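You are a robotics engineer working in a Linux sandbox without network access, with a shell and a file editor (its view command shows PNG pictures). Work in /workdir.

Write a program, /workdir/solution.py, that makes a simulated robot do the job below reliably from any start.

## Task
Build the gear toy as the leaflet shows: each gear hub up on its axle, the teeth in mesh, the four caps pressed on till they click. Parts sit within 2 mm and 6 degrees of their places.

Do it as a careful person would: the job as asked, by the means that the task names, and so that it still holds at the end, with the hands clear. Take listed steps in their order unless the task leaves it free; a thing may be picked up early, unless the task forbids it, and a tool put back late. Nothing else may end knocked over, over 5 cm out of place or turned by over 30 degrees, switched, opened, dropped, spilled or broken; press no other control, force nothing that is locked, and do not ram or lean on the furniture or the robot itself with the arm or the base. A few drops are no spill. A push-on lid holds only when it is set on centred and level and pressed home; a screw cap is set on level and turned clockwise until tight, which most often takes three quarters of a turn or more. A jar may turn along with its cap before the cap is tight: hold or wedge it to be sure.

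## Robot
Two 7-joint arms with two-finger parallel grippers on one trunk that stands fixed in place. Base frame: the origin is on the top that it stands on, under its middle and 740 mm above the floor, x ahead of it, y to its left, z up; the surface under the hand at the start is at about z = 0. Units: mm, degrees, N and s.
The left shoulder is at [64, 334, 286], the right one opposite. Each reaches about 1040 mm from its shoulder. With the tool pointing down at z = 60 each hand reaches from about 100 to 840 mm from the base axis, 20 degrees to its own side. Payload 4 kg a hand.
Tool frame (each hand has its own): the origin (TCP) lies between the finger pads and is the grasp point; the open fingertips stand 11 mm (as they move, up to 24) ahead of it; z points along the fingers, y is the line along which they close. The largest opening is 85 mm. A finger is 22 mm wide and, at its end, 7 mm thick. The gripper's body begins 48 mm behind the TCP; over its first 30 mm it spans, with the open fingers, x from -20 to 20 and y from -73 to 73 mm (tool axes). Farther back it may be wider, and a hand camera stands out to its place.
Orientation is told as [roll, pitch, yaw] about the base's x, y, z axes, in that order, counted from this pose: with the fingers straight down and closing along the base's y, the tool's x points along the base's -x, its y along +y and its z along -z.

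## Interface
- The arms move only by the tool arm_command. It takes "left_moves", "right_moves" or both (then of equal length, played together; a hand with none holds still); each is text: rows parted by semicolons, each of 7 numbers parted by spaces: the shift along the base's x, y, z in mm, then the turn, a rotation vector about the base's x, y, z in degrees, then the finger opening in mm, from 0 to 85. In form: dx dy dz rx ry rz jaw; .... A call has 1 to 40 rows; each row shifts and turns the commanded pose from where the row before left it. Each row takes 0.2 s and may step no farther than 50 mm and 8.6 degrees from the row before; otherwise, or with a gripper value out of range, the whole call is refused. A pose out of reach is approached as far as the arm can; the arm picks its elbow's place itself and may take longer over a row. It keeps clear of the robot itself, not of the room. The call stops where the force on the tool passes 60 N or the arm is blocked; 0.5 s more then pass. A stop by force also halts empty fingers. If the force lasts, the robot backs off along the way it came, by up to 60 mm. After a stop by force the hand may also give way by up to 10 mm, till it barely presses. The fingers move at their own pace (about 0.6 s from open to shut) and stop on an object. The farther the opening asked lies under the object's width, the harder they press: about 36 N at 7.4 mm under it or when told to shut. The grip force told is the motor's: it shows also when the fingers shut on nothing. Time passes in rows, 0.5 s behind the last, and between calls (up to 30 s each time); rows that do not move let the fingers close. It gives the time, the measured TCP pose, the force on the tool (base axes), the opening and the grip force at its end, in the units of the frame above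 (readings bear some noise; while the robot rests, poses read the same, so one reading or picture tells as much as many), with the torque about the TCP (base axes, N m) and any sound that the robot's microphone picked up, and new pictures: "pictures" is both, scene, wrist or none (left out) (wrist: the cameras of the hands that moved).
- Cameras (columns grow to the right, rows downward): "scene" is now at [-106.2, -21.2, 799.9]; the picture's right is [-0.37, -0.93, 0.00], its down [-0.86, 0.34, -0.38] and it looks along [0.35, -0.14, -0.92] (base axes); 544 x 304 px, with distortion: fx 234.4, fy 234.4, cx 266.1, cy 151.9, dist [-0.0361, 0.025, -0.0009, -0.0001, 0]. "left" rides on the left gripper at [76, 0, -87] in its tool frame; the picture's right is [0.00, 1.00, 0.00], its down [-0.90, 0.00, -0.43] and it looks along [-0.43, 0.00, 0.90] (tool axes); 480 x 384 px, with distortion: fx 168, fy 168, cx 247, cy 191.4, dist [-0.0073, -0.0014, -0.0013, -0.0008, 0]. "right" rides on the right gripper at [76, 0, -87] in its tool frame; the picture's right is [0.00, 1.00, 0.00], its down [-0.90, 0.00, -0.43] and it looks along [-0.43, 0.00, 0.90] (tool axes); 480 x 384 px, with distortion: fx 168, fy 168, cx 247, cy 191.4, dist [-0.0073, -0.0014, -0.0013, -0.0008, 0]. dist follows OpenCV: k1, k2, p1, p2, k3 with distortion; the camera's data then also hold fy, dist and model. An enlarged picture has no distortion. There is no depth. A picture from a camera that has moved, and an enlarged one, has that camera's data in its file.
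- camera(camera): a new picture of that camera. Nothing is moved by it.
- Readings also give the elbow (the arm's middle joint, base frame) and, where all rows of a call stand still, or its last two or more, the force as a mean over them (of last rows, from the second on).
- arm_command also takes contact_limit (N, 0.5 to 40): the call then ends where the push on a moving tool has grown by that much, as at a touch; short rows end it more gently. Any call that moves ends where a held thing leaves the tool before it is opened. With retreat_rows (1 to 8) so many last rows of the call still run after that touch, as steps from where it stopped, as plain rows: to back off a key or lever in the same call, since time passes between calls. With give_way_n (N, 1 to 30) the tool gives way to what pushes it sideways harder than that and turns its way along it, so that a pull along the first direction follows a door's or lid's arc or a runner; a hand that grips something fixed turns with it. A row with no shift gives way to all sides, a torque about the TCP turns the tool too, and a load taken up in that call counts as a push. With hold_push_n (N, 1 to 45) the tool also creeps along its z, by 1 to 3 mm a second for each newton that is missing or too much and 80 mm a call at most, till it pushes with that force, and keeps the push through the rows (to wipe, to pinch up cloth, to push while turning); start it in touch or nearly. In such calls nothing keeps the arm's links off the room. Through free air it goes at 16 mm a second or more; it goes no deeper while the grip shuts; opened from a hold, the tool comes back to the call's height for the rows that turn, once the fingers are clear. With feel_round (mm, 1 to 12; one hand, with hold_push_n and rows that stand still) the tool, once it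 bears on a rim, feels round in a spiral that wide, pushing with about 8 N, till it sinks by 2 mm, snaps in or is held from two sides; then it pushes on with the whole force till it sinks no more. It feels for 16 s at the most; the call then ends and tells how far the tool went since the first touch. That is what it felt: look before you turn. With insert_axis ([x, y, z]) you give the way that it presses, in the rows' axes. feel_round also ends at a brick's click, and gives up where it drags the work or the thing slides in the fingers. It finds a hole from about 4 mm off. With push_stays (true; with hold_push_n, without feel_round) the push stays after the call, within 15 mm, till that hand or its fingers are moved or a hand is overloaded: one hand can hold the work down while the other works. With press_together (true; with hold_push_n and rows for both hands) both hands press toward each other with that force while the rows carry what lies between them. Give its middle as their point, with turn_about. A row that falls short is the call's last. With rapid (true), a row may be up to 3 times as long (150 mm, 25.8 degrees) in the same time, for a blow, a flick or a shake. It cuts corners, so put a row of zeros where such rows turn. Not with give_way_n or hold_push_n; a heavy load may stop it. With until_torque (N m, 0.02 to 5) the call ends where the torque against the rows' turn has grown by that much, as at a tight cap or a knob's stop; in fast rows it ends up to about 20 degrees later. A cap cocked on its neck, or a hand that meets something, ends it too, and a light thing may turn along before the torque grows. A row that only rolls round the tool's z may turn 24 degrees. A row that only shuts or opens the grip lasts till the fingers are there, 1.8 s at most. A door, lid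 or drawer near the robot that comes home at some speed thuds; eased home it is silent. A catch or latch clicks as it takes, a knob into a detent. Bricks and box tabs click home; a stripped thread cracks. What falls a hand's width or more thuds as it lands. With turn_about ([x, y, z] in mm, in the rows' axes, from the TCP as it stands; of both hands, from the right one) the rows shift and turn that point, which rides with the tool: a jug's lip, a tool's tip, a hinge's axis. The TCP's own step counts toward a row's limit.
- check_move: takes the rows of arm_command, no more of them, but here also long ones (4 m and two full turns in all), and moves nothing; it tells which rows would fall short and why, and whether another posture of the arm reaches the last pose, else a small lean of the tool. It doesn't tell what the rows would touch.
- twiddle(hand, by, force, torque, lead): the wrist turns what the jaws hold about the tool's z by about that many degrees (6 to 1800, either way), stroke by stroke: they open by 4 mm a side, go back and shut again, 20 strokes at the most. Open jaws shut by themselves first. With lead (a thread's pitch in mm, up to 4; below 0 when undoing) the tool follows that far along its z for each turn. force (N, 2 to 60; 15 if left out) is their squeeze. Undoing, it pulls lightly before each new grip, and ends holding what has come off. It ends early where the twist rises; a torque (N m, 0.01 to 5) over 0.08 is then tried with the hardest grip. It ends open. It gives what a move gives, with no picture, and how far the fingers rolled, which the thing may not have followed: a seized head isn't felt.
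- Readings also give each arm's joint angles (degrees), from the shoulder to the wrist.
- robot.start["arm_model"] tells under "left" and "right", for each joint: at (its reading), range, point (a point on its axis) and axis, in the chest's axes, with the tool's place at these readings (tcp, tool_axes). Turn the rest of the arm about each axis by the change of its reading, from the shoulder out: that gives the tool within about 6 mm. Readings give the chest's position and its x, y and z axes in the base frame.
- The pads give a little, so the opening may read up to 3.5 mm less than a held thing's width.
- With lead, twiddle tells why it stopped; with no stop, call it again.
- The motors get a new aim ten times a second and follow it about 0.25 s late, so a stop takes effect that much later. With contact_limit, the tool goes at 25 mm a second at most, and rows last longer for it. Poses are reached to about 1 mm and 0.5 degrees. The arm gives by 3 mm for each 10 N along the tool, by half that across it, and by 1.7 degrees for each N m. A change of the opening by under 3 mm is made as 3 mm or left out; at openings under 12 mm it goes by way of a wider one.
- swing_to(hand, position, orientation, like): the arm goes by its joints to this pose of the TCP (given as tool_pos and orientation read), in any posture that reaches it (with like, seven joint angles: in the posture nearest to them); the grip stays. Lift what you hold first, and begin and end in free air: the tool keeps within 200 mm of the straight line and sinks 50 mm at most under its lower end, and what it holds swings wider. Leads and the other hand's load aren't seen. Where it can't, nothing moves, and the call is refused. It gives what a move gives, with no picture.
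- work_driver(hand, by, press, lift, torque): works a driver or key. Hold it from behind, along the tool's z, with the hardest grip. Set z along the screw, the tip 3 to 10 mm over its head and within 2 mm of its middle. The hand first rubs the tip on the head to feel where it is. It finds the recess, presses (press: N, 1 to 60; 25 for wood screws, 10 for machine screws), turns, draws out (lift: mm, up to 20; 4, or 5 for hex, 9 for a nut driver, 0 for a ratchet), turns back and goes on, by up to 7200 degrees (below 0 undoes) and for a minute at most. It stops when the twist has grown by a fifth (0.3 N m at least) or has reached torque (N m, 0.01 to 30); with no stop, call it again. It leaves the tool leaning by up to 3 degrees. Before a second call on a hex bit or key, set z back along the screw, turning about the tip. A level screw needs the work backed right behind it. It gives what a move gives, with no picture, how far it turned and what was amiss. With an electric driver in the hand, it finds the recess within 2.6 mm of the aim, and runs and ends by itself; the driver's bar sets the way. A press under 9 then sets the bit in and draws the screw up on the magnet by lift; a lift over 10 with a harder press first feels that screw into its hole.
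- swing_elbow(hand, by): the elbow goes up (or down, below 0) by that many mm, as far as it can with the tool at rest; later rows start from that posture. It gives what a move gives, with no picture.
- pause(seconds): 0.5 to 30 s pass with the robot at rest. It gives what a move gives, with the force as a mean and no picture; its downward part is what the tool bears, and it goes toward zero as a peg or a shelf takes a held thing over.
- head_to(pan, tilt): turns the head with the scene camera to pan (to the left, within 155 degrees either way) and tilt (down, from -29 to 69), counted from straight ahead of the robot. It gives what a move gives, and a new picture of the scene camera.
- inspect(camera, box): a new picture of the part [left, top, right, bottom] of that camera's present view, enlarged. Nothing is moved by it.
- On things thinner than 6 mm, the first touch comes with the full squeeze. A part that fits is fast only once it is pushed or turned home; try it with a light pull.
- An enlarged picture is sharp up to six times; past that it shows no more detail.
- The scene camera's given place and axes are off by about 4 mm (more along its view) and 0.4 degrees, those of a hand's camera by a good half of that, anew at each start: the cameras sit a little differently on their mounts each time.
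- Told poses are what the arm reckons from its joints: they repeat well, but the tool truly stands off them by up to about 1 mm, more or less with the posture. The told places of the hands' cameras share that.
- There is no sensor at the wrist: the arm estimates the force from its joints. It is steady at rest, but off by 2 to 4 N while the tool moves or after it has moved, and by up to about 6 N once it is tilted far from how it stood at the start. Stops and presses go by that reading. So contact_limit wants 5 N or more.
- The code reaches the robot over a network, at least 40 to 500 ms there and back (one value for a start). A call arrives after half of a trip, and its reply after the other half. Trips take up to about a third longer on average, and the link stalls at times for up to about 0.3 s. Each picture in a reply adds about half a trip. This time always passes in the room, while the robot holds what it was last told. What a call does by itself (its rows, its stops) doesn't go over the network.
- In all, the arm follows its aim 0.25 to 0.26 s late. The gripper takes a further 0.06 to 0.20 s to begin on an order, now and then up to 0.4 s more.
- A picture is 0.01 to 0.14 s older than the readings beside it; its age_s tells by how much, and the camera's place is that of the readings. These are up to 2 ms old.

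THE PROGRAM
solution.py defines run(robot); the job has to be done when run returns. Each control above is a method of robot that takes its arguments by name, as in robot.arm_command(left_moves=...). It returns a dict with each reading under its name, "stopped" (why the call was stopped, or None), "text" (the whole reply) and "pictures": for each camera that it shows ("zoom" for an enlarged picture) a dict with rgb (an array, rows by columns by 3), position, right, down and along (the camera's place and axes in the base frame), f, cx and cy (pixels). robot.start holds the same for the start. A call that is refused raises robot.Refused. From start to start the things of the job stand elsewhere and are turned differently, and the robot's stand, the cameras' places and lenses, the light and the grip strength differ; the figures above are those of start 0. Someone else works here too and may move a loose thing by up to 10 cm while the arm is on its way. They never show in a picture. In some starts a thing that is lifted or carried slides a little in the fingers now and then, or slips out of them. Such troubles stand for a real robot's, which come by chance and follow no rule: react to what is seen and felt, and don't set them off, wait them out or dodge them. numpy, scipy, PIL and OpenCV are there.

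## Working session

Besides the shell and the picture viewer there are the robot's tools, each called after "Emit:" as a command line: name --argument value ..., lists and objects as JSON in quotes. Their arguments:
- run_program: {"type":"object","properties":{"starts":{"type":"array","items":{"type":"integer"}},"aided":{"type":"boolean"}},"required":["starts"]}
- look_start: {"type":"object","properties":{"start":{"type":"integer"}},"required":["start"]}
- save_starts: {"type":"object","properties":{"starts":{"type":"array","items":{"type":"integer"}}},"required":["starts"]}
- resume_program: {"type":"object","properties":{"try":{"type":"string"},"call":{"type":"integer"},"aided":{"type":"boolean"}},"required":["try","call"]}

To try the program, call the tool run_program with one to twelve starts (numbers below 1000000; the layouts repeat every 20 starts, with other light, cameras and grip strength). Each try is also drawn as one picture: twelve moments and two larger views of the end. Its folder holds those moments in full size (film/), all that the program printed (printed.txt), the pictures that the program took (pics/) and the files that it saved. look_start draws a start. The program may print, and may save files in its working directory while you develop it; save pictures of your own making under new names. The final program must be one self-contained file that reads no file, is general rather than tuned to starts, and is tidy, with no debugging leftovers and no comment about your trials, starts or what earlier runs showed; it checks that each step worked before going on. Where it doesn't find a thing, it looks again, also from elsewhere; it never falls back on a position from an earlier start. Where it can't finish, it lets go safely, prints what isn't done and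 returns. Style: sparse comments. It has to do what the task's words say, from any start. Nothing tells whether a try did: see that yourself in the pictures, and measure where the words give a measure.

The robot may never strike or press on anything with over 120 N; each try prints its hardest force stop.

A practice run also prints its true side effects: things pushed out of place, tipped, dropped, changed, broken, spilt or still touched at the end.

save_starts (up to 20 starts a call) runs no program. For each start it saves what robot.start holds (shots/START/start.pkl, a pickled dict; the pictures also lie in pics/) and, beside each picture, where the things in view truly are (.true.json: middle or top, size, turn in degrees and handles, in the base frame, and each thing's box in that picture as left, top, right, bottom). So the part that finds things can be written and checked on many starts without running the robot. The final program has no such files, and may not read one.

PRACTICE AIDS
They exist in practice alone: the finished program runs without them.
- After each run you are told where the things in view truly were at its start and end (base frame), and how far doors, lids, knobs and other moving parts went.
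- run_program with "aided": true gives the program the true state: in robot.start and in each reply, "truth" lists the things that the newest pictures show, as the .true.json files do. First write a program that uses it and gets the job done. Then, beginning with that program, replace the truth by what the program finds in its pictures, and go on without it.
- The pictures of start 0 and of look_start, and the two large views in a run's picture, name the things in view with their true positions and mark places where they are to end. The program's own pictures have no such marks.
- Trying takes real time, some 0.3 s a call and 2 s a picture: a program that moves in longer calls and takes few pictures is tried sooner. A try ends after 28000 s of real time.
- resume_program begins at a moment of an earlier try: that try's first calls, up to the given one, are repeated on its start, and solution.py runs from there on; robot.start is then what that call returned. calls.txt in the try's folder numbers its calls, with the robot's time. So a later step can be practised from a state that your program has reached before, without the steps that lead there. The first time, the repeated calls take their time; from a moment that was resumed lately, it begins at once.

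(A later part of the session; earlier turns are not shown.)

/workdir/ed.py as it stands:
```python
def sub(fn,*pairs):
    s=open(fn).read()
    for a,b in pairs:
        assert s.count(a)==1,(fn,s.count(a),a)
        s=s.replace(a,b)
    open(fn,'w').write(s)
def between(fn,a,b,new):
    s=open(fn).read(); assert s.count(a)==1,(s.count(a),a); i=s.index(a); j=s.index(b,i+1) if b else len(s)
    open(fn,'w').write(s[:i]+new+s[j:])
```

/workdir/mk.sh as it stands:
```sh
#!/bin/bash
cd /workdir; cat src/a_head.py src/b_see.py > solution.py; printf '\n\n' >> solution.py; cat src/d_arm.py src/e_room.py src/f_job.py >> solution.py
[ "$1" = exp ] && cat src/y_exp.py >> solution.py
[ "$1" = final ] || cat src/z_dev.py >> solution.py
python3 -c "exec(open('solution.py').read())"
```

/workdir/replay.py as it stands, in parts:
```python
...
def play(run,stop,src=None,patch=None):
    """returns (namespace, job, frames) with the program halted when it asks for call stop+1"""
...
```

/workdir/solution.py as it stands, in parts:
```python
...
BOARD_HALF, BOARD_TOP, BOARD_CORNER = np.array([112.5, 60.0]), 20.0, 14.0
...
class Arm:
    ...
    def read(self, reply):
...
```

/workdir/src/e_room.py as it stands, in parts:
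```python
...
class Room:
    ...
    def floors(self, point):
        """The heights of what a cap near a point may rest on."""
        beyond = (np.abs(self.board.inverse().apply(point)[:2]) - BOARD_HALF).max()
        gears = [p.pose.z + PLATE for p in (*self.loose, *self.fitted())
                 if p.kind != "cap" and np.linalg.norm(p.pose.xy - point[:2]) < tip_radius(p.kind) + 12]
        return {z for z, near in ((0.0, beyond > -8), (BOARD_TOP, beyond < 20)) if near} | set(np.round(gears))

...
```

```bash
            room.loose.append(Part(colour, gear.pose))
        if not on_axle or len(room.gears) < 4 or colour in room.home:
            return gear, None
        seat = gear.pose.shifted((CAP_SEAT - SEAT) * Z)
        cap = best_of(fit([gear.matches[0].view], cap_model(EITHER_WAY), seat.shifted(z * Z), (0.2, 0.2, 3, 0.1, 0.1, 0.1), (2, 1.2, 0.8))
                      for z in (0, 3))
        room.caps.discard(colour)
        if cap.share > 0.7:
            room.caps.add(colour)
            if cap.pose.z < seat.z + 1.2 and colour in self.pressed:
                room.home.add(colour)
        return gear, cap

    # Planning

    def seatings(self, arm, kind, colour, hold):
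        """Ways to bring a held part onto its axle, with the pose to look at the axle from; the best first."""
        room, options = self.room, []
        level = CAP_SEAT if kind == "cap" else SEAT
        for yaw in [0] if kind == "red" else range(0, 360, 15):
            seat = room.board @ axle_pose(colour, level, yaw)
            tool = seat @ hold
            above = tool.shifted((CARRY - level) * Z)
            if not (arm.reaches(tool, 5) and arm.reaches(above, 5) and arm.reaches(tool.turned(15)) and arm.reaches(tool.turned(-15))):
                continue
            gap = room.gap(arm, tool, grip_width(kind) + 10, seat.xy)
            front = unit(tool.rot[:, 0] * (1, 1, 0))
            for aside in (0, 50, -50) if gap > 2 else ():
                look = above.shifted(turn(Z, aside) @ front * -(part_radius(kind) + 24))
                if arm.reaches(look, 3) and room.tall_gap(arm.spheres(look, grip_width(kind))) > 4:
                    cost = abs(aside) / 10 - min(gap, 12) + abs(arm.posture(tool).roll - 180) / 60
                    if kind in COLOURS[1:]:
                        mate = room.board @ axle_pose(COLOURS[COLOURS.index(kind) - 1])
                        cost -= 6 * min(front @ unit(mate.pos - seat.pos), 0.3)
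                    options.append(Seating(cost, tool, look))
                    break
        return sorted(options, key=lambda option: option.cost)

    def grasps(self, part, colour, leans=(0, 8, 16, 24, 32)):
        """Ways to pick up a part, the best first, with how often it has to be set down and taken anew after."""
        options, base = [], footing(part)
        for arm in self.arms:
            across = -base.pos[1] * arm.outward
            can_seat = cache(lambda yaw: bool(self.seatings(arm, part.kind, colour, hold_on(part.kind, yaw))))
            for lean in leans if across < 300 else ():
                count = len(options)
                for yaw, sign in product(grip_yaws(part), (1, -1) if lean else (1,)):
                    hold = hold_on(part.kind, yaw, sign * lean)
                    tool = base @ hold
                    if tool.tilt < 130 or not (arm.reaches(tool, 5) and arm.reaches(tool.shifted(HOVER * base.axis), 5)):
                        continue
                    gap = min(self.room.gap(arm, tool.shifted(up * base.axis), opening_for(part.kind), base.xy) for up in (0, 42))
                    if gap > 1.5:
                        askew = np.degrees(np.arccos(np.clip(-tool.axis @ part.pose.axis, -1, 1)))
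                        direct = askew < 5 and can_seat(yaw if part.kind == "red" else 0)
                        regrips = 0 if direct else 1 + (askew > 62) + (askew > 125) + (askew > 152)
                        cost = lean + 50 * regrips - min(gap, 12) + max(across, 0) / 25 + (180 - tool.tilt) / 4
                        cost += abs(arm.posture(tool).roll - 180) / 60 + 3 * (arm.pose.z > 300)
                        options.append(Grasp(cost, arm, hold, regrips))
                if len(options) > count + 4 and part.pose.tilt < 4:
                    break
        return sorted(options, key=lambda option: option.cost)

    def rests(self, arm):
        """Poses over the table's origin in which the held part may be let go, the best first.

        A cap that is let go a little tilted rocks upright; tilted far, it comes to lie."""
        kind, hold = arm.load.kind, arm.load.pose.inverse()
        for tilt in (0, 12, 24, 90, 110, 130) if kind == "cap" else (0,):
            rest = Pose(rot=tipped(bearing(hold.axis), tilt))
            hand = placed(rest @ hold, hand_spheres(opening_for(kind)))
            lowest = min(solid[:, 2].min() for solid in part_solids(Part(kind, rest)))
            rise = max(-lowest, 1 - (hand[:, 2] - hand[:, 3]).min())
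            if (rest @ hold).tilt > 138 and rise + lowest < 5:
                yield rest.turned(arm.pose.yaw - (rest @ hold).yaw).shifted(rise * Z)

    def free_spot(self, arm, colour):
        """Where and how to set the held part down, so that the next grip brings it nearer to its axle."""
        kind, hold = arm.load.kind, arm.load.pose.inverse()
        spots = [np.array([x, y, 0]) for x in range(130, 480, 30) for y in range(-270, 271, 30)]
        spots.sort(key=lambda spot: np.linalg.norm(spot - arm.pose.pos))
        for rest, spot in product(self.rests(arm), spots):
            body = np.array([[*spot[:2], 10, part_radius(kind) + 28]])
            if min(self.room.tall_gap(body), self.room.low_gap(body, spot[:2] + 15)) < 0:
                continue
            for spin in sorted(range(-180, 180, 30), key=abs):
                pose = rest.turned(spin).shifted(spot)
                tool = pose @ hold
                if (arm.reaches(tool, 5) and arm.reaches(tool.shifted(HOVER * Z), 5)
                        and self.room.gap(arm, tool, opening_for(kind), spot[:2]) > 8):
                    upright = pose.tilt < 45
                    settled = Part(kind, Pose.level(spot, 0, pose.yaw) if upright else Pose(pose.pos, tipped(bearing(pose.axis), 90)))
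                    if any(g.regrips <= (not upright) for g in self.grasps(settled, colour, (0 if upright else 32,))[:1]):
                        return pose, settled
                    break
        raise Setback("there is no free spot")

    # Handling

    def close_on(self, arm, part, hold):
        """Goes down round a part, looking on the way, and grips it; False if the part has gone."""
        views = []
        for height in (42, 0):
            base = footing(part)
            goal = (base @ hold).shifted(height * base.axis)
            abreast = goal.shifted(base.axis * ((arm.aim.pos - goal.pos) @ base.axis))
            if not (arm.move(abreast) and arm.move(goal, contact_limit=8)):
                if not arm.stopped:
                    arm.barred.append(goal)
                return False
            found = self.measure(arm, part, views)
            views = [m.view for m in found.matches]
            if found.share < 0.5 or np.linalg.norm(middle(Part(part.kind, found.pose)) - middle(part)) > 4 + height / 7:
                return False
            part = self.update(part, found.pose)
        arm.grip(grip_width(part.kind) - 9)
        inside = Part(part.kind, arm.pose.inverse() @ part.pose)
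        arm.load = Part(part.kind, inside.pose.shifted(-middle(inside)[1] * Y))
        self.check_load(arm)
        self.room.loose = [p for p in self.room.loose if p is not part]
        return True

    def pick(self, kind, colour):
        """Takes the loose part of a kind that is nearest to an axle and lifts it; returns how."""
        room = self.room
        for _ in range(12):
            parts = sorted((p for p in room.loose if p.kind == kind), key=lambda p: p.pose.distance(room.board @ axle_pose(colour)))
            part, grasp = next(((p, g) for p in parts for g in self.grasps(p, colour)), (None, None))
            if not grasp:
                raise Setback(f"no hand gets at the {kind} part" if parts else f"no {kind} part is to be seen")
            arm, planned = grasp.arm, footing(part)
            self.make_way_for(arm)
            with suppress(NoWay):
                self.travel(arm, (planned @ grasp.hold).shifted(HOVER * planned.axis))
                hover = arm.aim
                arm.grip(opening_for(kind))
                seen = self.spot(arm, part)
                base = footing(seen)
                if base.distance(planned) > 12 or base.angle(planned) > 10 or abs(seen.pose.tilt - part.pose.tilt) > 30:
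                    continue
                if self.close_on(arm, seen, grasp.hold):
                    self.lift(arm)
                    return grasp
                arm.move(hover)
        raise Setback(f"the {kind} part is not to be had")

    def let_go(self, arm, gap=10):
        width, arm.load = grip_width(arm.load.kind), None
        for opening in (width - 2, width + 2, width + gap):
            arm.grip(opening)
        self.rise(arm, max(arm.aim.z + 55, 105))

    def set_down(self, arm, colour):
        for _ in range(6):
            rest, settled = self.free_spot(arm, colour)
            with suppress(NoWay):
                self.travel(arm, (rest @ arm.load.pose.inverse()).shifted(CARRY * Z))
                self.look_at_load(arm)
                tool = rest @ arm.load.pose.inverse()
                arm.move(tool.shifted(-2 * Z), contact_limit=6)
                self.check_load(arm)
                self.room.loose.append(settled)
                if arm.pose.z < tool.z + 4:
                    return self.let_go(arm, 18)
                self.room.loose[-1] = Part("blue" if settled.kind == "green" else "green", settled.pose)
                self.lift(arm)
        raise Setback("the part cannot be set down")

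    def aim_at_axle(self, arm, colour):
        """Carries the held part beside its axle, looks, and returns the pose in which it would be seated."""
        room, kind = self.room, arm.load.kind
        for _ in range(8):
            planned = room.board
            seating = next(iter(self.seatings(arm, kind, colour, arm.load.pose.inverse())), None)
            if not seating:
                return None
            with suppress(NoWay):
                self.travel(arm, seating.look)
                self.look_at_load(arm)
                board = self.look_at_board(arm).pose
                if room.board.distance(planned) < 8 and room.board.angle(planned) < 6 and arm.held().pose.tilt < 4:
                    top = board @ axle_pose(colour, AXLE_TOP)
                    if kind == "cap":
                        return Pose.level(top.xy, CAP_SEAT, arm.held().pose.yaw)
                    return Pose.level(top.xy, SEAT, board.yaw if kind == "red" else self.meshing_yaw(arm, colour))
        raise Setback(f"the {kind} part does not get to its axle")

    def meshing_yaw(self, arm, colour):
        """The turn nearest to its present one at which the held gear's teeth fit between those of the gear before it."""
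        room, mate = self.room, COLOURS[COLOURS.index(colour) - 1]
        found = self.look_at_gear(arm, mate, room.board, (1, 1, 1.5, 0.2, 0.2, 6))
        if found.share > 0.7:
            room.gears[mate] = wrap(found.pose.yaw - room.board.yaw)
        line, yaw = bearing(np.subtract(AXLES[colour], AXLES[mate])), arm.held().pose.yaw
        meshed = room.board.yaw + line + 180 - (180 - TEETH[mate] * (line - room.gears[mate])) / TEETH[colour]
        return yaw + wrap(meshed - yaw, 360 / TEETH[colour])

    def lower(self, arm, seat, to, limit=8):
        """Lowers the held part till it touches or is at a height over its seat; returns its height over the seat."""
        arm.move(arm.aim.shifted((seat.z + to - arm.held().pose.z) * Z), step=4, contact_limit=limit)
        self.check_load(arm)
        return arm.held().pose.z - seat.z

    def thread(self, arm, seat, colour):
        """Brings the held part's hole over the axle's end; False if it does not get there."""
        tool, top = seat @ arm.load.pose.inverse(), AXLE_TOP - seat.z
        for aside in (np.zeros(3), *ring(1.4, 0, np.radians([0, 180, 90, 270]))[0]):
            above = tool.shifted(tool.rot @ aside + (top + 3) * Z)
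            if not (arm.move(above.at_height(arm.aim.z), contact_limit=15) and arm.move(above, contact_limit=10)):
                break
            height = self.lower(arm, seat, top - 5)
            if top - 3 < height < top - 0.9:
                height = self.lower(arm, seat, top - 5, 14)
            if height < top - 3:
                axle = self.look_at_board(arm).pose @ axle_pose(colour)
                return np.linalg.norm(axle.xy - arm.held().pose.xy) < 3.5
            arm.move(arm.aim.at_height(above.z))
        self.check_load(arm)
        return False

    def spin(self, arm, degrees):
        """Turns the held part about its own axis."""
        arm.move((arm.aim @ arm.load.pose).turned(degrees) @ arm.load.pose.inverse())

    def seat_gear(self, arm, seat, colour):
        for nudge in (0, 0, 0.07, -0.07, 0.15, -0.15):
            self.look_at_load(arm)
            yaw = seat.yaw if colour == "red" else self.meshing_yaw(arm, colour) + nudge * 360 / TEETH[colour]
            self.spin(arm, wrap(yaw - arm.held().pose.yaw))
            if self.lower(arm, seat, -1) < 2.5:
                self.let_go(arm)
                return True
            arm.move(arm.aim.shifted(3 * Z))
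        return False

    def seat_cap(self, arm, seat, colour):
        for limit in (10, 18, 28):
            self.lower(arm, seat, -4 - 0.4 * limit, limit)
            if "snap" in arm.text:
                self.pressed.add(colour)
                break
        self.let_go(arm, 6)
        return True

    def fit_part(self, kind, colour):
        finish = self.seat_cap if kind == "cap" else self.seat_gear
        for _ in range(6):
            grasp = self.pick(kind, colour)
            arm = grasp.arm
            for _ in range(2 * (not grasp.regrips)):
                seat = self.aim_at_axle(arm, colour)
                if seat and self.thread(arm, seat, colour) and finish(arm, seat, colour):
                    return self.inspect_axle(arm, colour)
                self.lift(arm)
            self.set_down(arm, colour)
        raise Setback(f"the {kind} part does not get onto its axle")

    def press_cap(self, colour):
        """Presses a cap that sits on its axle home with the shut fingers."""
        room, hold = self.room, tool_pose((0, 0, CAP_TOP + TIP), 0)
        options = [(seating, arm) for arm in self.arms for seating in self.seatings(arm, "cap", colour, hold)]
        if not options:
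            raise Setback(f"no hand gets at the {colour} gear's cap")
        seating, arm = min(options, key=lambda option: option[0].cost + option[1].pose.z / 20)
        self.make_way_for(arm)
        self.travel(arm, seating.look)
        arm.grip(0)
        top = self.look_at_board(arm).pose @ axle_pose(colour, CAP_SEAT + CAP_TOP)
        tool = Pose(top.pos + TIP * Z, seating.tool.rot)
        if arm.move(tool.at_height(arm.aim.z), contact_limit=10) and not arm.move(tool.shifted(-3 * Z), contact_limit=6):
            arm.command([np.zeros(6)] * 15, hold_push_n=45)
            arm.aim = arm.pose
            self.pressed.add(colour)
        self.rise(arm, 115)
        arm.grip(40)
        self.inspect_axle(arm, colour)

    def crank_is_set(self):
        """Looks at the crank; if it does not point along the board as in the leaflet, turns the red gear toward that."""
        room = self.room
        self.inspect_axle(self.face_board(), "red")
        if abs(room.gears["red"]) < 2.5:
            return True
        gear, by = room.fitted()[0], np.clip(-room.gears["red"], -30, 30)
        for grasp in self.grasps(gear, "red", (0,)):
            arm, tool = grasp.arm, footing(gear) @ grasp.hold
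            if arm.reaches(tool.turned(by), 3) and room.gap(arm, tool.turned(by), opening_for("red"), tool.xy) > 1.5:
                self.make_way_for(arm)
                self.travel(arm, tool.shifted(HOVER * Z))
                arm.grip(opening_for("red"))
                self.look_at_board(arm)
                if self.close_on(arm, room.fitted()[0], grasp.hold):
                    self.spin(arm, np.clip(wrap(room.board.yaw - arm.held().pose.yaw), -30, 30))
                    self.let_go(arm)
                self.rise(arm, 110)
                break
        return False

    def todo(self):
        """The colours of the axles that still need their gear, and then of those that need their cap."""
        room = self.room
        return [c for c in COLOURS if c not in room.gears] + [c for c in COLOURS if c not in room.home]

    def step(self):
        room, colour = self.room, self.todo()[0]
        if colour not in room.gears:
            self.fit_part(colour, colour)
        elif colour not in room.caps:
            self.fit_part("cap", colour)
        else:
            self.press_cap(colour)

    def clear_hands(self):
        for arm in self.arms:
            self.check_load(arm)
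            if arm.load and not self.todo():
                self.let_go(arm)
            elif arm.load:
                self.lift(arm)
                self.set_down(arm, self.todo()[0])

    def build(self):
        self.pressed = set()
        for _ in range(10):
            try:
                self.clear_hands()
                self.survey()
                for _ in range(14):
                    if self.todo():
                        self.step()
                    elif self.crank_is_set():
                        break
                break
            except Setback as setback:
                print("Setback:", setback)
        for arm in self.arms:
            self.park(arm)
        print("left to do", self.todo())


def run(robot):
    Job(robot).build()
EOF
python3 - <<'EOF'
exec(open('ed.py').read())
sub('src/a_head.py',("from functools import cache\nfrom itertools import permutations","from contextlib import suppress\nfrom functools import cache\nfrom itertools import permutations, product"))
sub('src/d_arm.py',("    def azimuth(self","    def held(self):\n        return Part(self.load.kind, self.pose @ self.load.pose)\n\n    def azimuth(self"))
sub('src/e_room.py',("for c, yaw in self.gears.items()),","for c, yaw in self.gears.items()),"),("for middle in permutations","for vias in permutations"),("(0, *middle, 1)","(0, *vias, 1)"))
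sub('src/z_dev.py',("{v.direct}","{v.regrips}"),("'spun',","'spun', 'scan', 'rests', 'lookout', 'lift', 'step',"))
sub('summ.py',("elif s.startswith('mate'): out+=' m'+re.search(r'\\]\\] (\\S+) n',s)[1]","elif m:=re.search(r'> (crank_is_set|press_cap|search|close_on)',s): out+={'crank_is_set':'\\n CRANK','press_cap':' PRESS','search':' S','close_on':' c'}[m[1]]\n        elif m:=re.search(r'identify.*= Fit\\(\\[\\S+ \\S+ (\\S+) y\\S+ r(.*?)\\] (\\S+) n',s): out+=f' id{m[3]}' if float(m[1])<4 else f' id({m[3]} z{m[1]} {m[2]})'"),
("inspect_axle.*= \\(Fit","inspect_axle.*= \\(Fit"))
EOF
./mk.sh
```

```text
(no output)
```

Emit:
run_program --starts '[8,0,5,10]'

```text
start 8: the program ran to its end; ended at 90 s after 38 calls; force stops 0; side effects: none; picture: runs/015_start8/film.png
truly, at the start (base frame, mm): gear board middle [179.0, 75.0, 26.0], turned -65.0 degrees; red gear middle [394.0, 9.0, 17.0], turned 123.0 degrees; yellow gear middle [392.0, -126.0, 10.0], turned 163.0 degrees; blue gear middle [266.0, 288.0, 10.0], turned 19.0 degrees; green gear middle [373.0, 144.0, 10.0], turned -118.0 degrees; axle cap middle [117.0, 264.0, 9.0], turned -70.0 degrees; axle cap middle [385.0, 269.0, 9.0], turned 55.0 degrees; axle cap middle [364.0, -380.0, 9.0], turned -34.0 degrees; axle cap middle [245.0, -262.0, 9.0], turned -114.0 degrees; leaflet middle [579.0, -4.0, 133.0], turned -90.0 degrees; top plate middle [325.0, 485.0, 24.0], turned -86.0 degrees
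truly, at the end (base frame, mm): gear board middle [179.0, 75.0, 26.0], turned -65.0 degrees; red gear middle [394.0, 9.0, 17.0], turned 123.0 degrees; yellow gear middle [392.0, -126.0, 10.0], turned 163.0 degrees; blue gear middle [266.0, 288.0, 10.0], turned 19.0 degrees; green gear middle [373.0, 144.0, 10.0], turned -118.0 degrees; axle cap middle [117.0, 264.0, 9.0], turned -70.0 degrees; axle cap middle [385.0, 269.0, 9.0], turned 55.0 degrees; axle cap middle [364.0, -380.0, 9.0], turned -34.0 degrees; axle cap middle [245.0, -262.0, 9.0], turned -114.0 degrees; lantern rib middle [360.0, 623.0, 75.0], turned -90.0 degrees; lantern rib middle [315.0, 623.0, 75.0], turned -90.0 degrees; lantern rib middle [270.0, 623.0, 75.0], turned -90.0 degrees; top plate middle [325.0, 485.0, 24.0], turned -86.0 degrees; leaflet middle [579.0, 800.0, 133.0], turned -90.0 degrees; lantern base middle [285.0, 800.0, 78.0], turned -90.0 degrees
^^^^^^^^^^^^^^^^^^^^^^^^^^^^^^^^^^^^^^
  File "solution.py", line 1588, in g
    try: r = f(self, *a, **k)
             ~^^^^^^^^^^^^^^^
  File "solution.py", line 1046, in take_stock
    if f.share > 0.6 and apart and kind in room.missing() and room.floors(f.pose.pos) != {BOARD_TOP}:
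                                                              ~~~~~~~~~~~^^^^^^^^^^^^
  File "solution.py", line 851, in floors
    return {*[0.0] * (beyond > -8), *[BOARD_TOP] * (beyond < 20), *np.round(gears)}
             ~~~~~~^~~~~~~~~~~~~~~
TypeError: can't multiply sequence by non-int of type 'numpy.bool'

calls 38 time 88.8 cpu 5

start 0: the program ran to its end; ended at 81 s after 39 calls; force stops 0; side effects: none; picture: runs/015_start0/film.png
truly, at the start (base frame, mm): gear board middle [294.0, -111.0, 26.0], turned -87.0 degrees; red gear middle [419.0, -17.0, 17.0], turned -172.0 degrees; yellow gear middle [261.0, -468.0, 10.0], turned 150.0 degrees; blue gear middle [324.0, 120.0, 10.0], turned -165.0 degrees; green gear middle [212.0, 144.0, 10.0], turned -110.0 degrees; axle cap middle [289.0, 256.0, 9.0], turned -174.0 degrees; axle cap middle [423.0, -90.0, 9.0], turned -97.0 degrees; axle cap middle [164.0, -368.0, 9.0], turned 70.0 degrees; axle cap middle [122.0, -125.0, 9.0], turned -82.0 degrees; leaflet middle [579.0, -100.0, 133.0], turned -90.0 degrees
truly, at the end (base frame, mm): gear board middle [294.0, -111.0, 26.0], turned -87.0 degrees; red gear middle [419.0, -17.0, 17.0], turned -172.0 degrees; yellow gear middle [261.0, -468.0, 10.0], turned 150.0 degrees; blue gear middle [324.0, 120.0, 10.0], turned -165.0 degrees; green gear middle [212.0, 144.0, 10.0], turned -110.0 degrees; axle cap middle [289.0, 256.0, 9.0], turned -174.0 degrees; axle cap middle [423.0, -90.0, 9.0], turned -97.0 degrees; axle cap middle [164.0, -368.0, 9.0], turned 70.0 degrees; axle cap middle [122.0, -125.0, 9.0], turned -82.0 degrees; lantern rib middle [360.0, 523.0, 75.0], turned -90.0 degrees; lantern rib middle [315.0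, 523.0, 75.0], turned -90.0 degrees; lantern rib middle [270.0, 523.0, 75.0], turned -90.0 degrees; leaflet middle [579.0, 700.0, 133.0], turned -90.0 degrees; lantern base middle [285.0, 700.0, 78.0], turned -90.0 degrees; top plate middle [325.0, 385.0, 24.0], turned -86.0 degrees; lantern rib middle [360.0, 876.0, 75.0], turned 90.0 degrees
^^^^^^^^^^^^^^^^^^^^^^^^^^^^^^^^^^^^^^
  File "solution.py", line 1588, in g
    try: r = f(self, *a, **k)
             ~^^^^^^^^^^^^^^^
  File "solution.py", line 1046, in take_stock
    if f.share > 0.6 and apart and kind in room.missing() and room.floors(f.pose.pos) != {BOARD_TOP}:
                                                              ~~~~~~~~~~~^^^^^^^^^^^^
  File "solution.py", line 851, in floors
    return {*[0.0] * (beyond > -8), *[BOARD_TOP] * (beyond < 20), *np.round(gears)}
             ~~~~~~^~~~~~~~~~~~~~~
TypeError: can't multiply sequence by non-int of type 'numpy.bool'

calls 39 time 79.6 cpu 5

start 5: the program ran to its end; ended at 92 s after 39 calls; force stops 0; side effects: none; picture: runs/015_start5/film.png
truly, at the start (base frame, mm): gear board middle [220.0, 140.0, 26.0], turned 179.0 degrees; red gear middle [423.0, -306.0, 17.0], turned -53.0 degrees; yellow gear middle [14.0, -136.0, 10.0], turned -47.0 degrees; blue gear middle [223.0, -3.0, 10.0], turned 65.0 degrees; green gear middle [325.0, -26.0, 10.0], turned 175.0 degrees; axle cap middle [263.0, 353.0, 9.0], turned -6.0 degrees; axle cap middle [250.0, 269.0, 9.0], turned -180.0 degrees; axle cap middle [285.0, -172.0, 9.0], turned -131.0 degrees; axle cap middle [139.0, -317.0, 9.0], turned 2.0 degrees; leaflet middle [529.0, 40.0, 133.0], turned -91.0 degrees; top plate middle [275.0, 485.0, 24.0], turned -86.0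 degrees
truly, at the end (base frame, mm): gear board middle [220.0, 140.0, 26.0], turned 179.0 degrees; red gear middle [423.0, -306.0, 17.0], turned -53.0 degrees; yellow gear middle [14.0, -136.0, 10.0], turned -47.0 degrees; blue gear middle [223.0, -3.0, 10.0], turned 65.0 degrees; green gear middle [325.0, -26.0, 10.0], turned 175.0 degrees; axle cap middle [263.0, 353.0, 9.0], turned -6.0 degrees; axle cap middle [250.0, 269.0, 9.0], turned -180.0 degrees; axle cap middle [285.0, -172.0, 9.0], turned -131.0 degrees; axle cap middle [139.0, -317.0, 9.0], turned 2.0 degrees; lantern rib middle [310.0, 623.0, 75.0], turned -90.0 degrees; lantern rib middle [265.0, 623.0, 75.0], turned -90.0 degrees; lantern rib middle [220.0, 623.0, 75.0], turned -90.0 degrees; leaflet middle [529.0, 800.0, 133.0], turned -90.0 degrees; top plate middle [275.0, 485.0, 24.0], turned -86.0 degrees; lantern base middle [235.0, 800.0, 78.0], turned -90.0 degrees
^^^^^^^^^^^^^^^^^^^^^^^^^^^^^^^^^^^^^^
  File "solution.py", line 1588, in g
    try: r = f(self, *a, **k)
             ~^^^^^^^^^^^^^^^
  File "solution.py", line 1046, in take_stock
    if f.share > 0.6 and apart and kind in room.missing() and room.floors(f.pose.pos) != {BOARD_TOP}:
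                                                              ~~~~~~~~~~~^^^^^^^^^^^^
  File "solution.py", line 851, in floors
    return {*[0.0] * (beyond > -8), *[BOARD_TOP] * (beyond < 20), *np.round(gears)}
             ~~~~~~^~~~~~~~~~~~~~~
TypeError: can't multiply sequence by non-int of type 'numpy.bool'

calls 39 time 90.5 cpu 5

start 10: the program ran to its end; ended at 96 s after 41 calls; force stops 0; side effects: none; picture: runs/015_start10/film.png
truly, at the start (base frame, mm): gear board middle [286.0, 81.0, 26.0], turned 71.0 degrees; red gear middle [137.0, -150.0, 17.0], turned -104.0 degrees; yellow gear middle [196.0, -265.0, 10.0], turned 118.0 degrees; blue gear middle [235.0, 279.0, 10.0], turned -76.0 degrees; green gear middle [431.0, -33.0, 10.0], turned -89.0 degrees; axle cap middle [462.0, 65.0, 9.0], turned -106.0 degrees; axle cap middle [362.0, 274.0, 9.0], turned 167.0 degrees; axle cap middle [343.0, -184.0, 9.0], turned -44.0 degrees; axle cap middle [354.0, -244.0, 9.0], turned 60.0 degrees; leaflet middle [598.0, 142.0, 133.0], turned -90.0 degrees
truly, at the end (base frame, mm): gear board middle [286.0, 81.0, 26.0], turned 71.0 degrees; red gear middle [137.0, -150.0, 17.0], turned -104.0 degrees; yellow gear middle [196.0, -265.0, 10.0], turned 118.0 degrees; blue gear middle [235.0, 279.0, 10.0], turned -76.0 degrees; green gear middle [431.0, -33.0, 10.0], turned -89.0 degrees; axle cap middle [462.0, 65.0, 9.0], turned -106.0 degrees; axle cap middle [362.0, 274.0, 9.0], turned 167.0 degrees; axle cap middle [343.0, -184.0, 9.0], turned -44.0 degrees; axle cap middle [354.0, -244.0, 9.0], turned 60.0 degrees; lantern rib middle [410.0, 673.0, 75.0], turned -90.0 degrees; lantern rib middle [365.0, 673.0,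 75.0], turned -90.0 degrees; lantern rib middle [320.0, 673.0, 75.0], turned -90.0 degrees; top plate middle [375.0, 535.0, 24.0], turned -86.0 degrees; white base middle [311.0, -825.0, 18.0], turned -92.0 degrees; leaflet middle [629.0, 850.0, 133.0], turned -90.0 degrees; lantern base middle [335.0, 850.0, 78.0], turned -90.0 degrees
^^^^^^^^^^^^^^^^^^^^^^^^^^^^^^^^^^^^^^
  File "solution.py", line 1588, in g
    try: r = f(self, *a, **k)
             ~^^^^^^^^^^^^^^^
  File "solution.py", line 1046, in take_stock
    if f.share > 0.6 and apart and kind in room.missing() and room.floors(f.pose.pos) != {BOARD_TOP}:
                                                              ~~~~~~~~~~~^^^^^^^^^^^^
  File "solution.py", line 851, in floors
    return {*[0.0] * (beyond > -8), *[BOARD_TOP] * (beyond < 20), *np.round(gears)}
             ~~~~~~^~~~~~~~~~~~~~~
TypeError: can't multiply sequence by non-int of type 'numpy.bool'

calls 41 time 93.4 cpu 6
```

```bash
cd /workdir && python3 summ.py runs/015*
```

```text
== runs/015_start0

== runs/015_start10

== runs/015_start5

== runs/015_start8
```

```bash
cd /workdir && python3 - <<'EOF'
exec(open('ed.py').read())
sub('src/e_room.py',("        return {*[0.0] * (beyond > -8), *[BOARD_TOP] * (beyond < 20), *np.round(gears)}","        return {z for z, near in ((0.0, beyond > -8), (BOARD_TOP, beyond < 20)) if near} | set(np.round(gears))"))
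EOF
./mk.sh && python3 -c "
from replay import *
g,job,fr=play('runs/014_start8',100,src='solution.py'); print(job.robot.n,list(fr),[(p.kind,p.pose.pos.round()) for p in job.room.loose])
"; python3 -m pyflakes solution.py 2>&1 | head
```

```text
diverged at 43 arm_command inspect
43 ['play', 'build', 'step', 'fit_part', 'pick', 'spot', 'scan', 'identify', 'zoom', 'g'] [('yellow', array([ 392., -127.,    0.])), ('red', array([393.,   9.,   1.])), ('green', array([371., 143.,   1.])), ('blue', array([264., 286.,   1.])), ('cap', array([ 366., -382.,   -0.])), ('cap', array([ 246., -263.,   -0.])), ('cap', array([383., 268.,  -0.])), ('cap', array([115., 262.,  -0.]))]
python3.13: No module named pyflakes
```

Emit:
run_program --starts '[8]'

```text
start 8: the program ran to its end; ended at 573 s after 379 calls; force stops 0; side effects: none; picture: runs/016_start8/film.png
truly, at the start (base frame, mm): gear board middle [179.0, 75.0, 26.0], turned -65.0 degrees; red gear middle [394.0, 9.0, 17.0], turned 123.0 degrees; yellow gear middle [392.0, -126.0, 10.0], turned 163.0 degrees; blue gear middle [266.0, 288.0, 10.0], turned 19.0 degrees; green gear middle [373.0, 144.0, 10.0], turned -118.0 degrees; axle cap middle [117.0, 264.0, 9.0], turned -70.0 degrees; axle cap middle [385.0, 269.0, 9.0], turned 55.0 degrees; axle cap middle [364.0, -380.0, 9.0], turned -34.0 degrees; axle cap middle [245.0, -262.0, 9.0], turned -114.0 degrees; leaflet middle [579.0, -4.0, 133.0], turned -90.0 degrees; top plate middle [325.0, 485.0, 24.0], turned -86.0 degrees
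truly, at the end (base frame, mm): gear board middle [180.0, 75.0, 26.0], turned -66.0 degrees; red gear middle [149.0, 128.0, 39.0], turned -67.0 degrees; yellow gear middle [193.0, 98.0, 32.0], turned -61.0 degrees; blue gear middle [184.0, 51.0, 32.0], turned 42.0 degrees; green gear middle [227.0, 20.0, 32.0], turned 63.0 degrees; axle cap middle [149.0, 128.0, 52.0], turned 30.0 degrees; axle cap middle [193.0, 98.0, 52.0], turned 19.0 degrees; axle cap middle [227.0, 20.0, 52.0], turned 33.0 degrees; axle cap middle [184.0, 51.0, 52.0], turned -105.0 degrees; lantern rib middle [360.0, 623.0, 75.0], turned -90.0 degrees; lantern rib middle [315.0, 623.0, 75.0], turned -90.0 degrees; lantern rib middle [270.0, 623.0, 75.0], turned -90.0 degrees; top plate middle [325.0, 485.0, 24.0], turned -86.0 degrees; leaflet middle [579.0, 800.0, 133.0], turned -90.0 degrees; lantern base middle [285.0, 800.0, 78.0], turned -90.0 degrees
Setback: the yellow part is not in the fingers
Setback: the yellow part is not in the fingers
left to do []
calls 379 time 573.3 cpu 21
```

```bash
cd /workdir && python3 summ.py runs/016*
```

```text
== runs/016_start8
S
 #38 red: id1.00 c R(0.99 -0.84 0.30 31.69) 26.0 R(0.99 z47.7 y-66) 0.2 => z22.7 y-66 1.00
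 #68 yel: id1.00 c SLIP ! the yellow part is not in the fingers S
 #93 yel: id1.00 c SLIP ! the yellow part is not in the fingers S
 #119 yel: id1.00 c id1.00 id1.00 c R(0.99 -0.51 0.35 31.50) 24.7 R(0.96 z46.9 y66) 0.4 => z22.7 y-60 1.00
 #164 blu: id1.00 c R(0.99 0.12 0.28 31.07) 26.0 R(0.97 z48.3 y24) 0.7 => z23.1 y-72 0.98
 #195 gre: id1.00 c L(0.98 0.15 0.17 31.35) 25.4 L(0.98 z47.1 y176) 0.4 => z22.5 y-72 1.00 cap 42.96 0.17
 #231 cap: id1.00 c DOWN R(0.97 2.68 0.35 29.25) id1.00 c R(0.97 0.17 0.33 25.67) 2.7 1.0 SNAP -1.0 => z22.9 y-67 1.00 cap 44.07 1.00
 #283 cap: id1.00 c L(0.86 0.02 0.13 26.19) 3.3 SNAP -0.2 => z22.8 y-61 0.94 cap 43.46 1.00
 #314 cap: id1.00 c L(0.97 0.16 0.13 26.03) 3.6 SNAP -0.3 => z22.7 y-72 0.99 cap 43.45 1.00
 #341 cap: id1.00 c R(0.90 0.21 0.32 29.18) 4.0 SNAP -0.0 => z23.2 y-72 0.97 cap 44.31 0.98
 CRANK => z22.6 y-67 1.00
```

```bash
cd /workdir && grep -B3 -A1 "left the tool" runs/016_start8/trace.txt | sed 's/^ *//' | cut -c1-170; grep -h take_stock runs/016_start8/trace.txt | sed 's/ r\[[^]]*\]//g; s/cap.*//'
```

```text
< pick = Grasp(-12 right [0.00 0.00 32.00 y33.8 r0.0] 0) yellow[0.03 -0.03 31.29 y36.9 r0.4]
#81 > aim_at_axle right yellow
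#81 > travel right [231.91 76.09 99.29 y151.2 r0.4]
#82 t165.0 swing_to STOP stopped (right hand): the held thing left the tool; the commanded pose is now the measured one
posture off [-34.56  -4.57  -0.5    9.13   0.1   -4.31 -78.48] [ 67.16  32.67   0.   104.67   0.6   42.51  83.58]
--
< pick = Grasp(-9 right [0.00 0.00 32.00 y33.8 r0.0] 0) yellow[-0.16 0.01 31.13 y41.2 r0.2]
#107 > aim_at_axle right yellow
#107 > travel right [227.59 68.73 99.58 y140.8 r0.2]
#108 t203.2 swing_to STOP stopped (right hand): the held thing left the tool; the commanded pose is now the measured one
posture off [-15.62  -1.77  -0.3    3.76   0.57  -2.   -33.15] [ 67.12  31.97   0.   106.04   0.23  42.1   73.55]
  #38 > take_stock (view,view,view,view)  yellow[392.01 -126.48 0.36 y-2.9] blue[263.56 286.21 0.81 y0.1] green[371.02 143.45 0.53 y-5.1] red[392.77 8.64 0.98 y123.1] 
  #93 > take_stock (view,view,view,view)  yellow[385.57 -118.88 0.34 y-7.1] blue[263.55 286.20 0.82 y0.1] green[371.04 143.44 0.53 y-5.1] 
  #119 > take_stock (view,view,view,view)  yellow[333.31 -19.77 0.39 y-6.2] blue[263.57 286.21 0.78 y0.1] green[371.05 143.44 0.52 y-5.1] 
```

Emit:
run_program --starts '[0,5,10,11,12,14]'

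```text
start 0: the program ran to its end; ended at 497 s after 334 calls; force stops 0; side effects: none; picture: runs/017_start0/film.png
truly, at the start (base frame, mm): gear board middle [294.0, -111.0, 26.0], turned -87.0 degrees; red gear middle [419.0, -17.0, 17.0], turned -172.0 degrees; yellow gear middle [261.0, -468.0, 10.0], turned 150.0 degrees; blue gear middle [324.0, 120.0, 10.0], turned -165.0 degrees; green gear middle [212.0, 144.0, 10.0], turned -110.0 degrees; axle cap middle [289.0, 256.0, 9.0], turned -174.0 degrees; axle cap middle [423.0, -90.0, 9.0], turned -97.0 degrees; axle cap middle [164.0, -368.0, 9.0], turned 70.0 degrees; axle cap middle [122.0, -125.0, 9.0], turned -82.0 degrees; leaflet middle [579.0, -100.0, 133.0], turned -90.0 degrees
truly, at the end (base frame, mm): gear board middle [294.0, -110.0, 26.0], turned -88.0 degrees; red gear middle [285.0, -49.0, 39.0], turned -87.0 degrees; yellow gear middle [315.0, -93.0, 32.0], turned -113.0 degrees; blue gear middle [289.0, -134.0, 32.0], turned -73.0 degrees; green gear middle [318.0, -178.0, 32.0], turned -51.0 degrees; axle cap middle [318.0, -178.0, 52.0], turned 141.0 degrees; axle cap middle [285.0, -49.0, 52.0], turned -34.0 degrees; axle cap middle [289.0, -134.0, 52.0], turned 12.0 degrees; axle cap middle [315.0, -93.0, 52.0], turned -67.0 degrees; lantern rib middle [360.0, 523.0, 75.0], turned -90.0 degrees; lantern rib middle [315.0, 523.0, 75.0], turned -90.0 degrees; lantern rib middle [270.0, 523.0, 75.0], turned -90.0 degrees; leaflet middle [579.0, 700.0, 133.0], turned -90.0 degrees; lantern base middle [285.0, 700.0, 78.0], turned -90.0 degrees; top plate middle [325.0, 385.0, 24.0], turned -86.0 degrees; lantern rib middle [360.0, 876.0, 75.0], turned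 90.0 degrees
left to do []
calls 334 time 497.0 cpu 15

start 5: the program ran to its end; ended at 512 s after 370 calls; force stops 0; side effects: none; picture: runs/017_start5/film.png
truly, at the start (base frame, mm): gear board middle [220.0, 140.0, 26.0], turned 179.0 degrees; red gear middle [423.0, -306.0, 17.0], turned -53.0 degrees; yellow gear middle [14.0, -136.0, 10.0], turned -47.0 degrees; blue gear middle [223.0, -3.0, 10.0], turned 65.0 degrees; green gear middle [325.0, -26.0, 10.0], turned 175.0 degrees; axle cap middle [263.0, 353.0, 9.0], turned -6.0 degrees; axle cap middle [250.0, 269.0, 9.0], turned -180.0 degrees; axle cap middle [285.0, -172.0, 9.0], turned -131.0 degrees; axle cap middle [139.0, -317.0, 9.0], turned 2.0 degrees; leaflet middle [529.0, 40.0, 133.0], turned -91.0 degrees; top plate middle [275.0, 485.0, 24.0], turned -86.0 degrees
truly, at the end (base frame, mm): gear board middle [222.0, 138.0, 26.0], turned 179.0 degrees; red gear middle [282.0, 143.0, 39.0], turned 179.0 degrees; yellow gear middle [237.0, 117.0, 32.0], turned 71.0 degrees; blue gear middle [198.0, 145.0, 32.0], turned -15.0 degrees; green gear middle [152.0, 119.0, 32.0], turned 170.0 degrees; axle cap middle [237.0, 116.0, 52.0], turned 13.0 degrees; axle cap middle [283.0, 143.0, 52.0], turned 119.0 degrees; axle cap middle [198.0, 145.0, 52.0], turned -66.0 degrees; axle cap middle [139.0, -317.0, 9.0], turned 2.0 degrees; lantern rib middle [310.0, 623.0, 75.0], turned -90.0 degrees; lantern rib middle [265.0, 623.0, 75.0], turned -90.0 degrees; lantern rib middle [220.0, 623.0, 75.0], turned -90.0 degrees; leaflet middle [529.0, 800.0, 133.0], turned -90.0 degrees; top plate middle [275.0, 485.0, 24.0], turned -86.0 degrees; lantern base middle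 [235.0, 800.0, 78.0], turned -90.0 degrees
Setback: no hand gets at the cap part
Setback: no hand gets at the cap part
Setback: no hand gets at the cap part
Setback: no hand gets at the cap part
Setback: no hand gets at the cap part
Setback: no hand gets at the cap part
Setback: no hand gets at the cap part
Setback: no hand gets at the cap part
Setback: no hand gets at the cap part
Setback: no hand gets at the cap part
left to do ['green']
calls 370 time 510.7 cpu 33

start 10: the program ran to its end; ended at 469 s after 288 calls; force stops 0; side effects: none; picture: runs/017_start10/film.png
truly, at the start (base frame, mm): gear board middle [286.0, 81.0, 26.0], turned 71.0 degrees; red gear middle [137.0, -150.0, 17.0], turned -104.0 degrees; yellow gear middle [196.0, -265.0, 10.0], turned 118.0 degrees; blue gear middle [235.0, 279.0, 10.0], turned -76.0 degrees; green gear middle [431.0, -33.0, 10.0], turned -89.0 degrees; axle cap middle [462.0, 65.0, 9.0], turned -106.0 degrees; axle cap middle [362.0, 274.0, 9.0], turned 167.0 degrees; axle cap middle [343.0, -184.0, 9.0], turned -44.0 degrees; axle cap middle [354.0, -244.0, 9.0], turned 60.0 degrees; leaflet middle [598.0, 142.0, 133.0], turned -90.0 degrees
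truly, at the end (base frame, mm): gear board middle [287.0, 80.0, 26.0], turned 71.0 degrees; red gear middle [273.0, 21.0, 39.0], turned 71.0 degrees; yellow gear middle [261.0, 72.0, 32.0], turned 129.0 degrees; blue gear middle [301.0, 100.0, 32.0], turned 28.0 degrees; green gear middle [290.0, 152.0, 32.0], turned 155.0 degrees; axle cap middle [273.0, 20.0, 52.0], turned -80.0 degrees; axle cap middle [261.0, 72.0, 52.0], turned 148.0 degrees; axle cap middle [300.0, 100.0, 52.0], turned -2.0 degrees; axle cap middle [290.0, 152.0, 52.0], turned 116.0 degrees; lantern rib middle [410.0, 673.0, 75.0], turned -90.0 degrees; lantern rib middle [365.0, 673.0, 75.0], turned -90.0 degrees; lantern rib middle [320.0, 673.0, 75.0], turned -90.0 degrees; top plate middle [375.0, 535.0, 24.0], turned -86.0 degrees; white base middle [311.0, -825.0, 18.0], turned -92.0 degrees; leaflet middle [629.0, 850.0, 133.0], turned -90.0 degrees; lantern base middle [335.0, 850.0, 78.0], turned -90.0 degrees
left to do []
calls 288 time 469.0 cpu 14

start 11: the program ran to its end; ended at 1614 s after 839 calls; force stops 0; side effects: none; picture: runs/017_start11/film.png
truly, at the start (base frame, mm): gear board middle [330.0, 26.0, 26.0], turned -95.0 degrees; red gear middle [370.0, -351.0, 17.0], turned 21.0 degrees; yellow gear middle [162.0, 141.0, 10.0], turned -148.0 degrees; blue gear middle [297.0, 348.0, 10.0], turned -41.0 degrees; green gear middle [459.0, -10.0, 10.0], turned -35.0 degrees; axle cap middle [350.0, 271.0, 9.0], turned -100.0 degrees; axle cap middle [433.0, 266.0, 9.0], turned -17.0 degrees; axle cap middle [230.0, 146.0, 9.0], turned 12.0 degrees; axle cap middle [227.0, -122.0, 9.0], turned 93.0 degrees; leaflet middle [624.0, 74.0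, 133.0], turned -92.0 degrees; top plate middle [375.0, 535.0, 24.0], turned -86.0 degrees; lantern rib middle [410.0, 673.0, 75.0], turned -90.0 degrees; lantern rib middle [365.0, 673.0, 75.0], turned -90.0 degrees; lantern rib middle [320.0, 673.0, 75.0], turned -90.0 degrees
truly, at the end (base frame, mm): gear board middle [330.0, 27.0, 26.0], turned -95.0 degrees; red gear middle [330.0, 88.0, 39.0], turned -95.0 degrees; yellow gear middle [353.0, 40.0, 32.0], turned -120.0 degrees; blue gear middle [323.0, 3.0, 32.0], turned -42.0 degrees; green gear middle [344.0, -45.0, 32.0], turned 32.0 degrees; axle cap middle [322.0, 3.0, 52.0], turned -162.0 degrees; axle cap middle [345.0, -45.0, 52.0], turned -61.0 degrees; axle cap middle [330.0, 88.0, 52.0], turned -34.0 degrees; axle cap middle [354.0, 40.0, 52.0], turned 139.0 degrees; lantern rib middle [410.0, 673.0, 75.0], turned -90.0 degrees; lantern rib middle [365.0, 673.0, 75.0], turned -90.0 degrees; lantern rib middle [320.0, 673.0, 75.0], turned -90.0 degrees; top plate middle [375.0, 535.0, 24.0], turned -86.0 degrees; white base middle [311.0, -825.0, 18.0], turned -92.0 degrees; leaflet middle [629.0, 850.0, 133.0], turned -90.0 degrees; lantern base middle [335.0, 850.0, 78.0], turned -90.0 degrees
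Setback: the left hand could not rise
Setback: no cap part is to be seen
Setback: no cap part is to be seen
Setback: no cap part is to be seen
Setback: no cap part is to be seen
Setback: no cap part is to be seen
Setback: no cap part is to be seen
Setback: no cap part is to be seen
Setback: no cap part is to be seen
Setback: no cap part is to be seen
left to do ['green']
calls 839 time 1614.5 cpu 55

start 12: the program ran to its end; ended at 844 s after 433 calls; force stops 0; side effects: none; picture: runs/017_start12/film.png
truly, at the start (base frame, mm): gear board middle [235.0, -50.0, 26.0], turned -90.0 degrees; red gear middle [361.0, -16.0, 17.0], turned -36.0 degrees; yellow gear middle [337.0, -215.0, 10.0], turned -57.0 degrees; blue gear middle [45.0, 135.0, 10.0], turned -67.0 degrees; green gear middle [313.0, 175.0, 10.0], turned -44.0 degrees; axle cap middle [388.0, 92.0, 9.0], turned -12.0 degrees; axle cap middle [173.0, 327.0, 9.0], turned 86.0 degrees; axle cap middle [99.0, -50.0, 9.0], turned 179.0 degrees; axle cap middle [122.0, 18.0, 9.0], turned -37.0 degrees; leaflet middle [529.0, -50.0, 133.0], turned -90.0 degrees; top plate middle [275.0, 435.0, 24.0], turned -86.0 degrees; lantern rib middle [310.0, 573.0, 75.0], turned -90.0 degrees; lantern rib middle [265.0, 573.0, 75.0], turned -90.0 degrees
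truly, at the end (base frame, mm): gear board middle [235.0, -49.0, 26.0], turned -90.0 degrees; red gear middle [230.0, 11.0, 39.0], turned -91.0 degrees; yellow gear middle [258.0, -34.0, 32.0], turned 56.0 degrees; blue gear middle [229.0, -73.0, 32.0], turned -120.0 degrees; green gear middle [256.0, -119.0, 32.0], turned 137.0 degrees; axle cap middle [229.0, -73.0, 52.0], turned -50.0 degrees; axle cap middle [256.0, -119.0, 52.0], turned 62.0 degrees; axle cap middle [257.0, -34.0, 52.0], turned -154.0 degrees; axle cap middle [229.0, 11.0, 52.0], turned -54.0 degrees; lantern rib middle [310.0, 573.0, 75.0], turned -90.0 degrees; lantern rib middle [265.0, 573.0, 75.0], turned -90.0 degrees; lantern rib middle [220.0, 573.0, 75.0], turned -90.0 degrees; leaflet middle [529.0, 750.0, 133.0], turned -90.0 degrees; top plate middle [275.0, 435.0, 24.0], turned -86.0 degrees; lantern base middle [235.0, 750.0, 78.0], turned -90.0 degrees
Setback: the red part is not in the fingers
left to do []
calls 433 time 844.0 cpu 21

start 14: the program ran to its end; ended at 504 s after 336 calls; force stops 0; side effects: none; picture: runs/017_start14/film.png
truly, at the start (base frame, mm): gear board middle [349.0, 15.0, 26.0], turned 1.0 degrees; red gear middle [94.0, -214.0, 17.0], turned 54.0 degrees; yellow gear middle [244.0, -119.0, 10.0], turned 109.0 degrees; blue gear middle [149.0, 58.0, 10.0], turned 27.0 degrees; green gear middle [240.0, 270.0, 10.0], turned 21.0 degrees; axle cap middle [274.0, 187.0, 9.0], turned 146.0 degrees; axle cap middle [193.0, 406.0, 9.0], turned 126.0 degrees; axle cap middle [118.0, -136.0, 9.0], turned -138.0 degrees; axle cap middle [364.0, -228.0, 9.0], turned 121.0 degrees; leaflet middle [579.0, 0.0, 133.0], turned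 -90.0 degrees; top plate middle [325.0, 485.0, 24.0], turned -86.0 degrees
truly, at the end (base frame, mm): gear board middle [348.0, 16.0, 26.0], turned 1.0 degrees; red gear middle [288.0, 8.0, 39.0], turned 1.0 degrees; yellow gear middle [332.0, 37.0, 32.0], turned -106.0 degrees; blue gear middle [372.0, 10.0, 32.0], turned 110.0 degrees; green gear middle [417.0, 38.0, 32.0], turned 108.0 degrees; axle cap middle [288.0, 9.0, 52.0], turned 177.0 degrees; axle cap middle [418.0, 37.0, 52.0], turned 99.0 degrees; axle cap middle [372.0, 10.0, 52.0], turned -112.0 degrees; axle cap middle [332.0, 37.0, 52.0], turned -176.0 degrees; lantern rib middle [360.0, 623.0, 75.0], turned -90.0 degrees; lantern rib middle [315.0, 623.0, 75.0], turned -90.0 degrees; lantern rib middle [270.0, 623.0, 75.0], turned -90.0 degrees; top plate middle [325.0, 485.0, 24.0], turned -86.0 degrees; leaflet middle [579.0, 800.0, 133.0], turned -90.0 degrees; lantern base middle [285.0, 800.0, 78.0], turned -90.0 degrees
left to do []
calls 336 time 503.5 cpu 16
```

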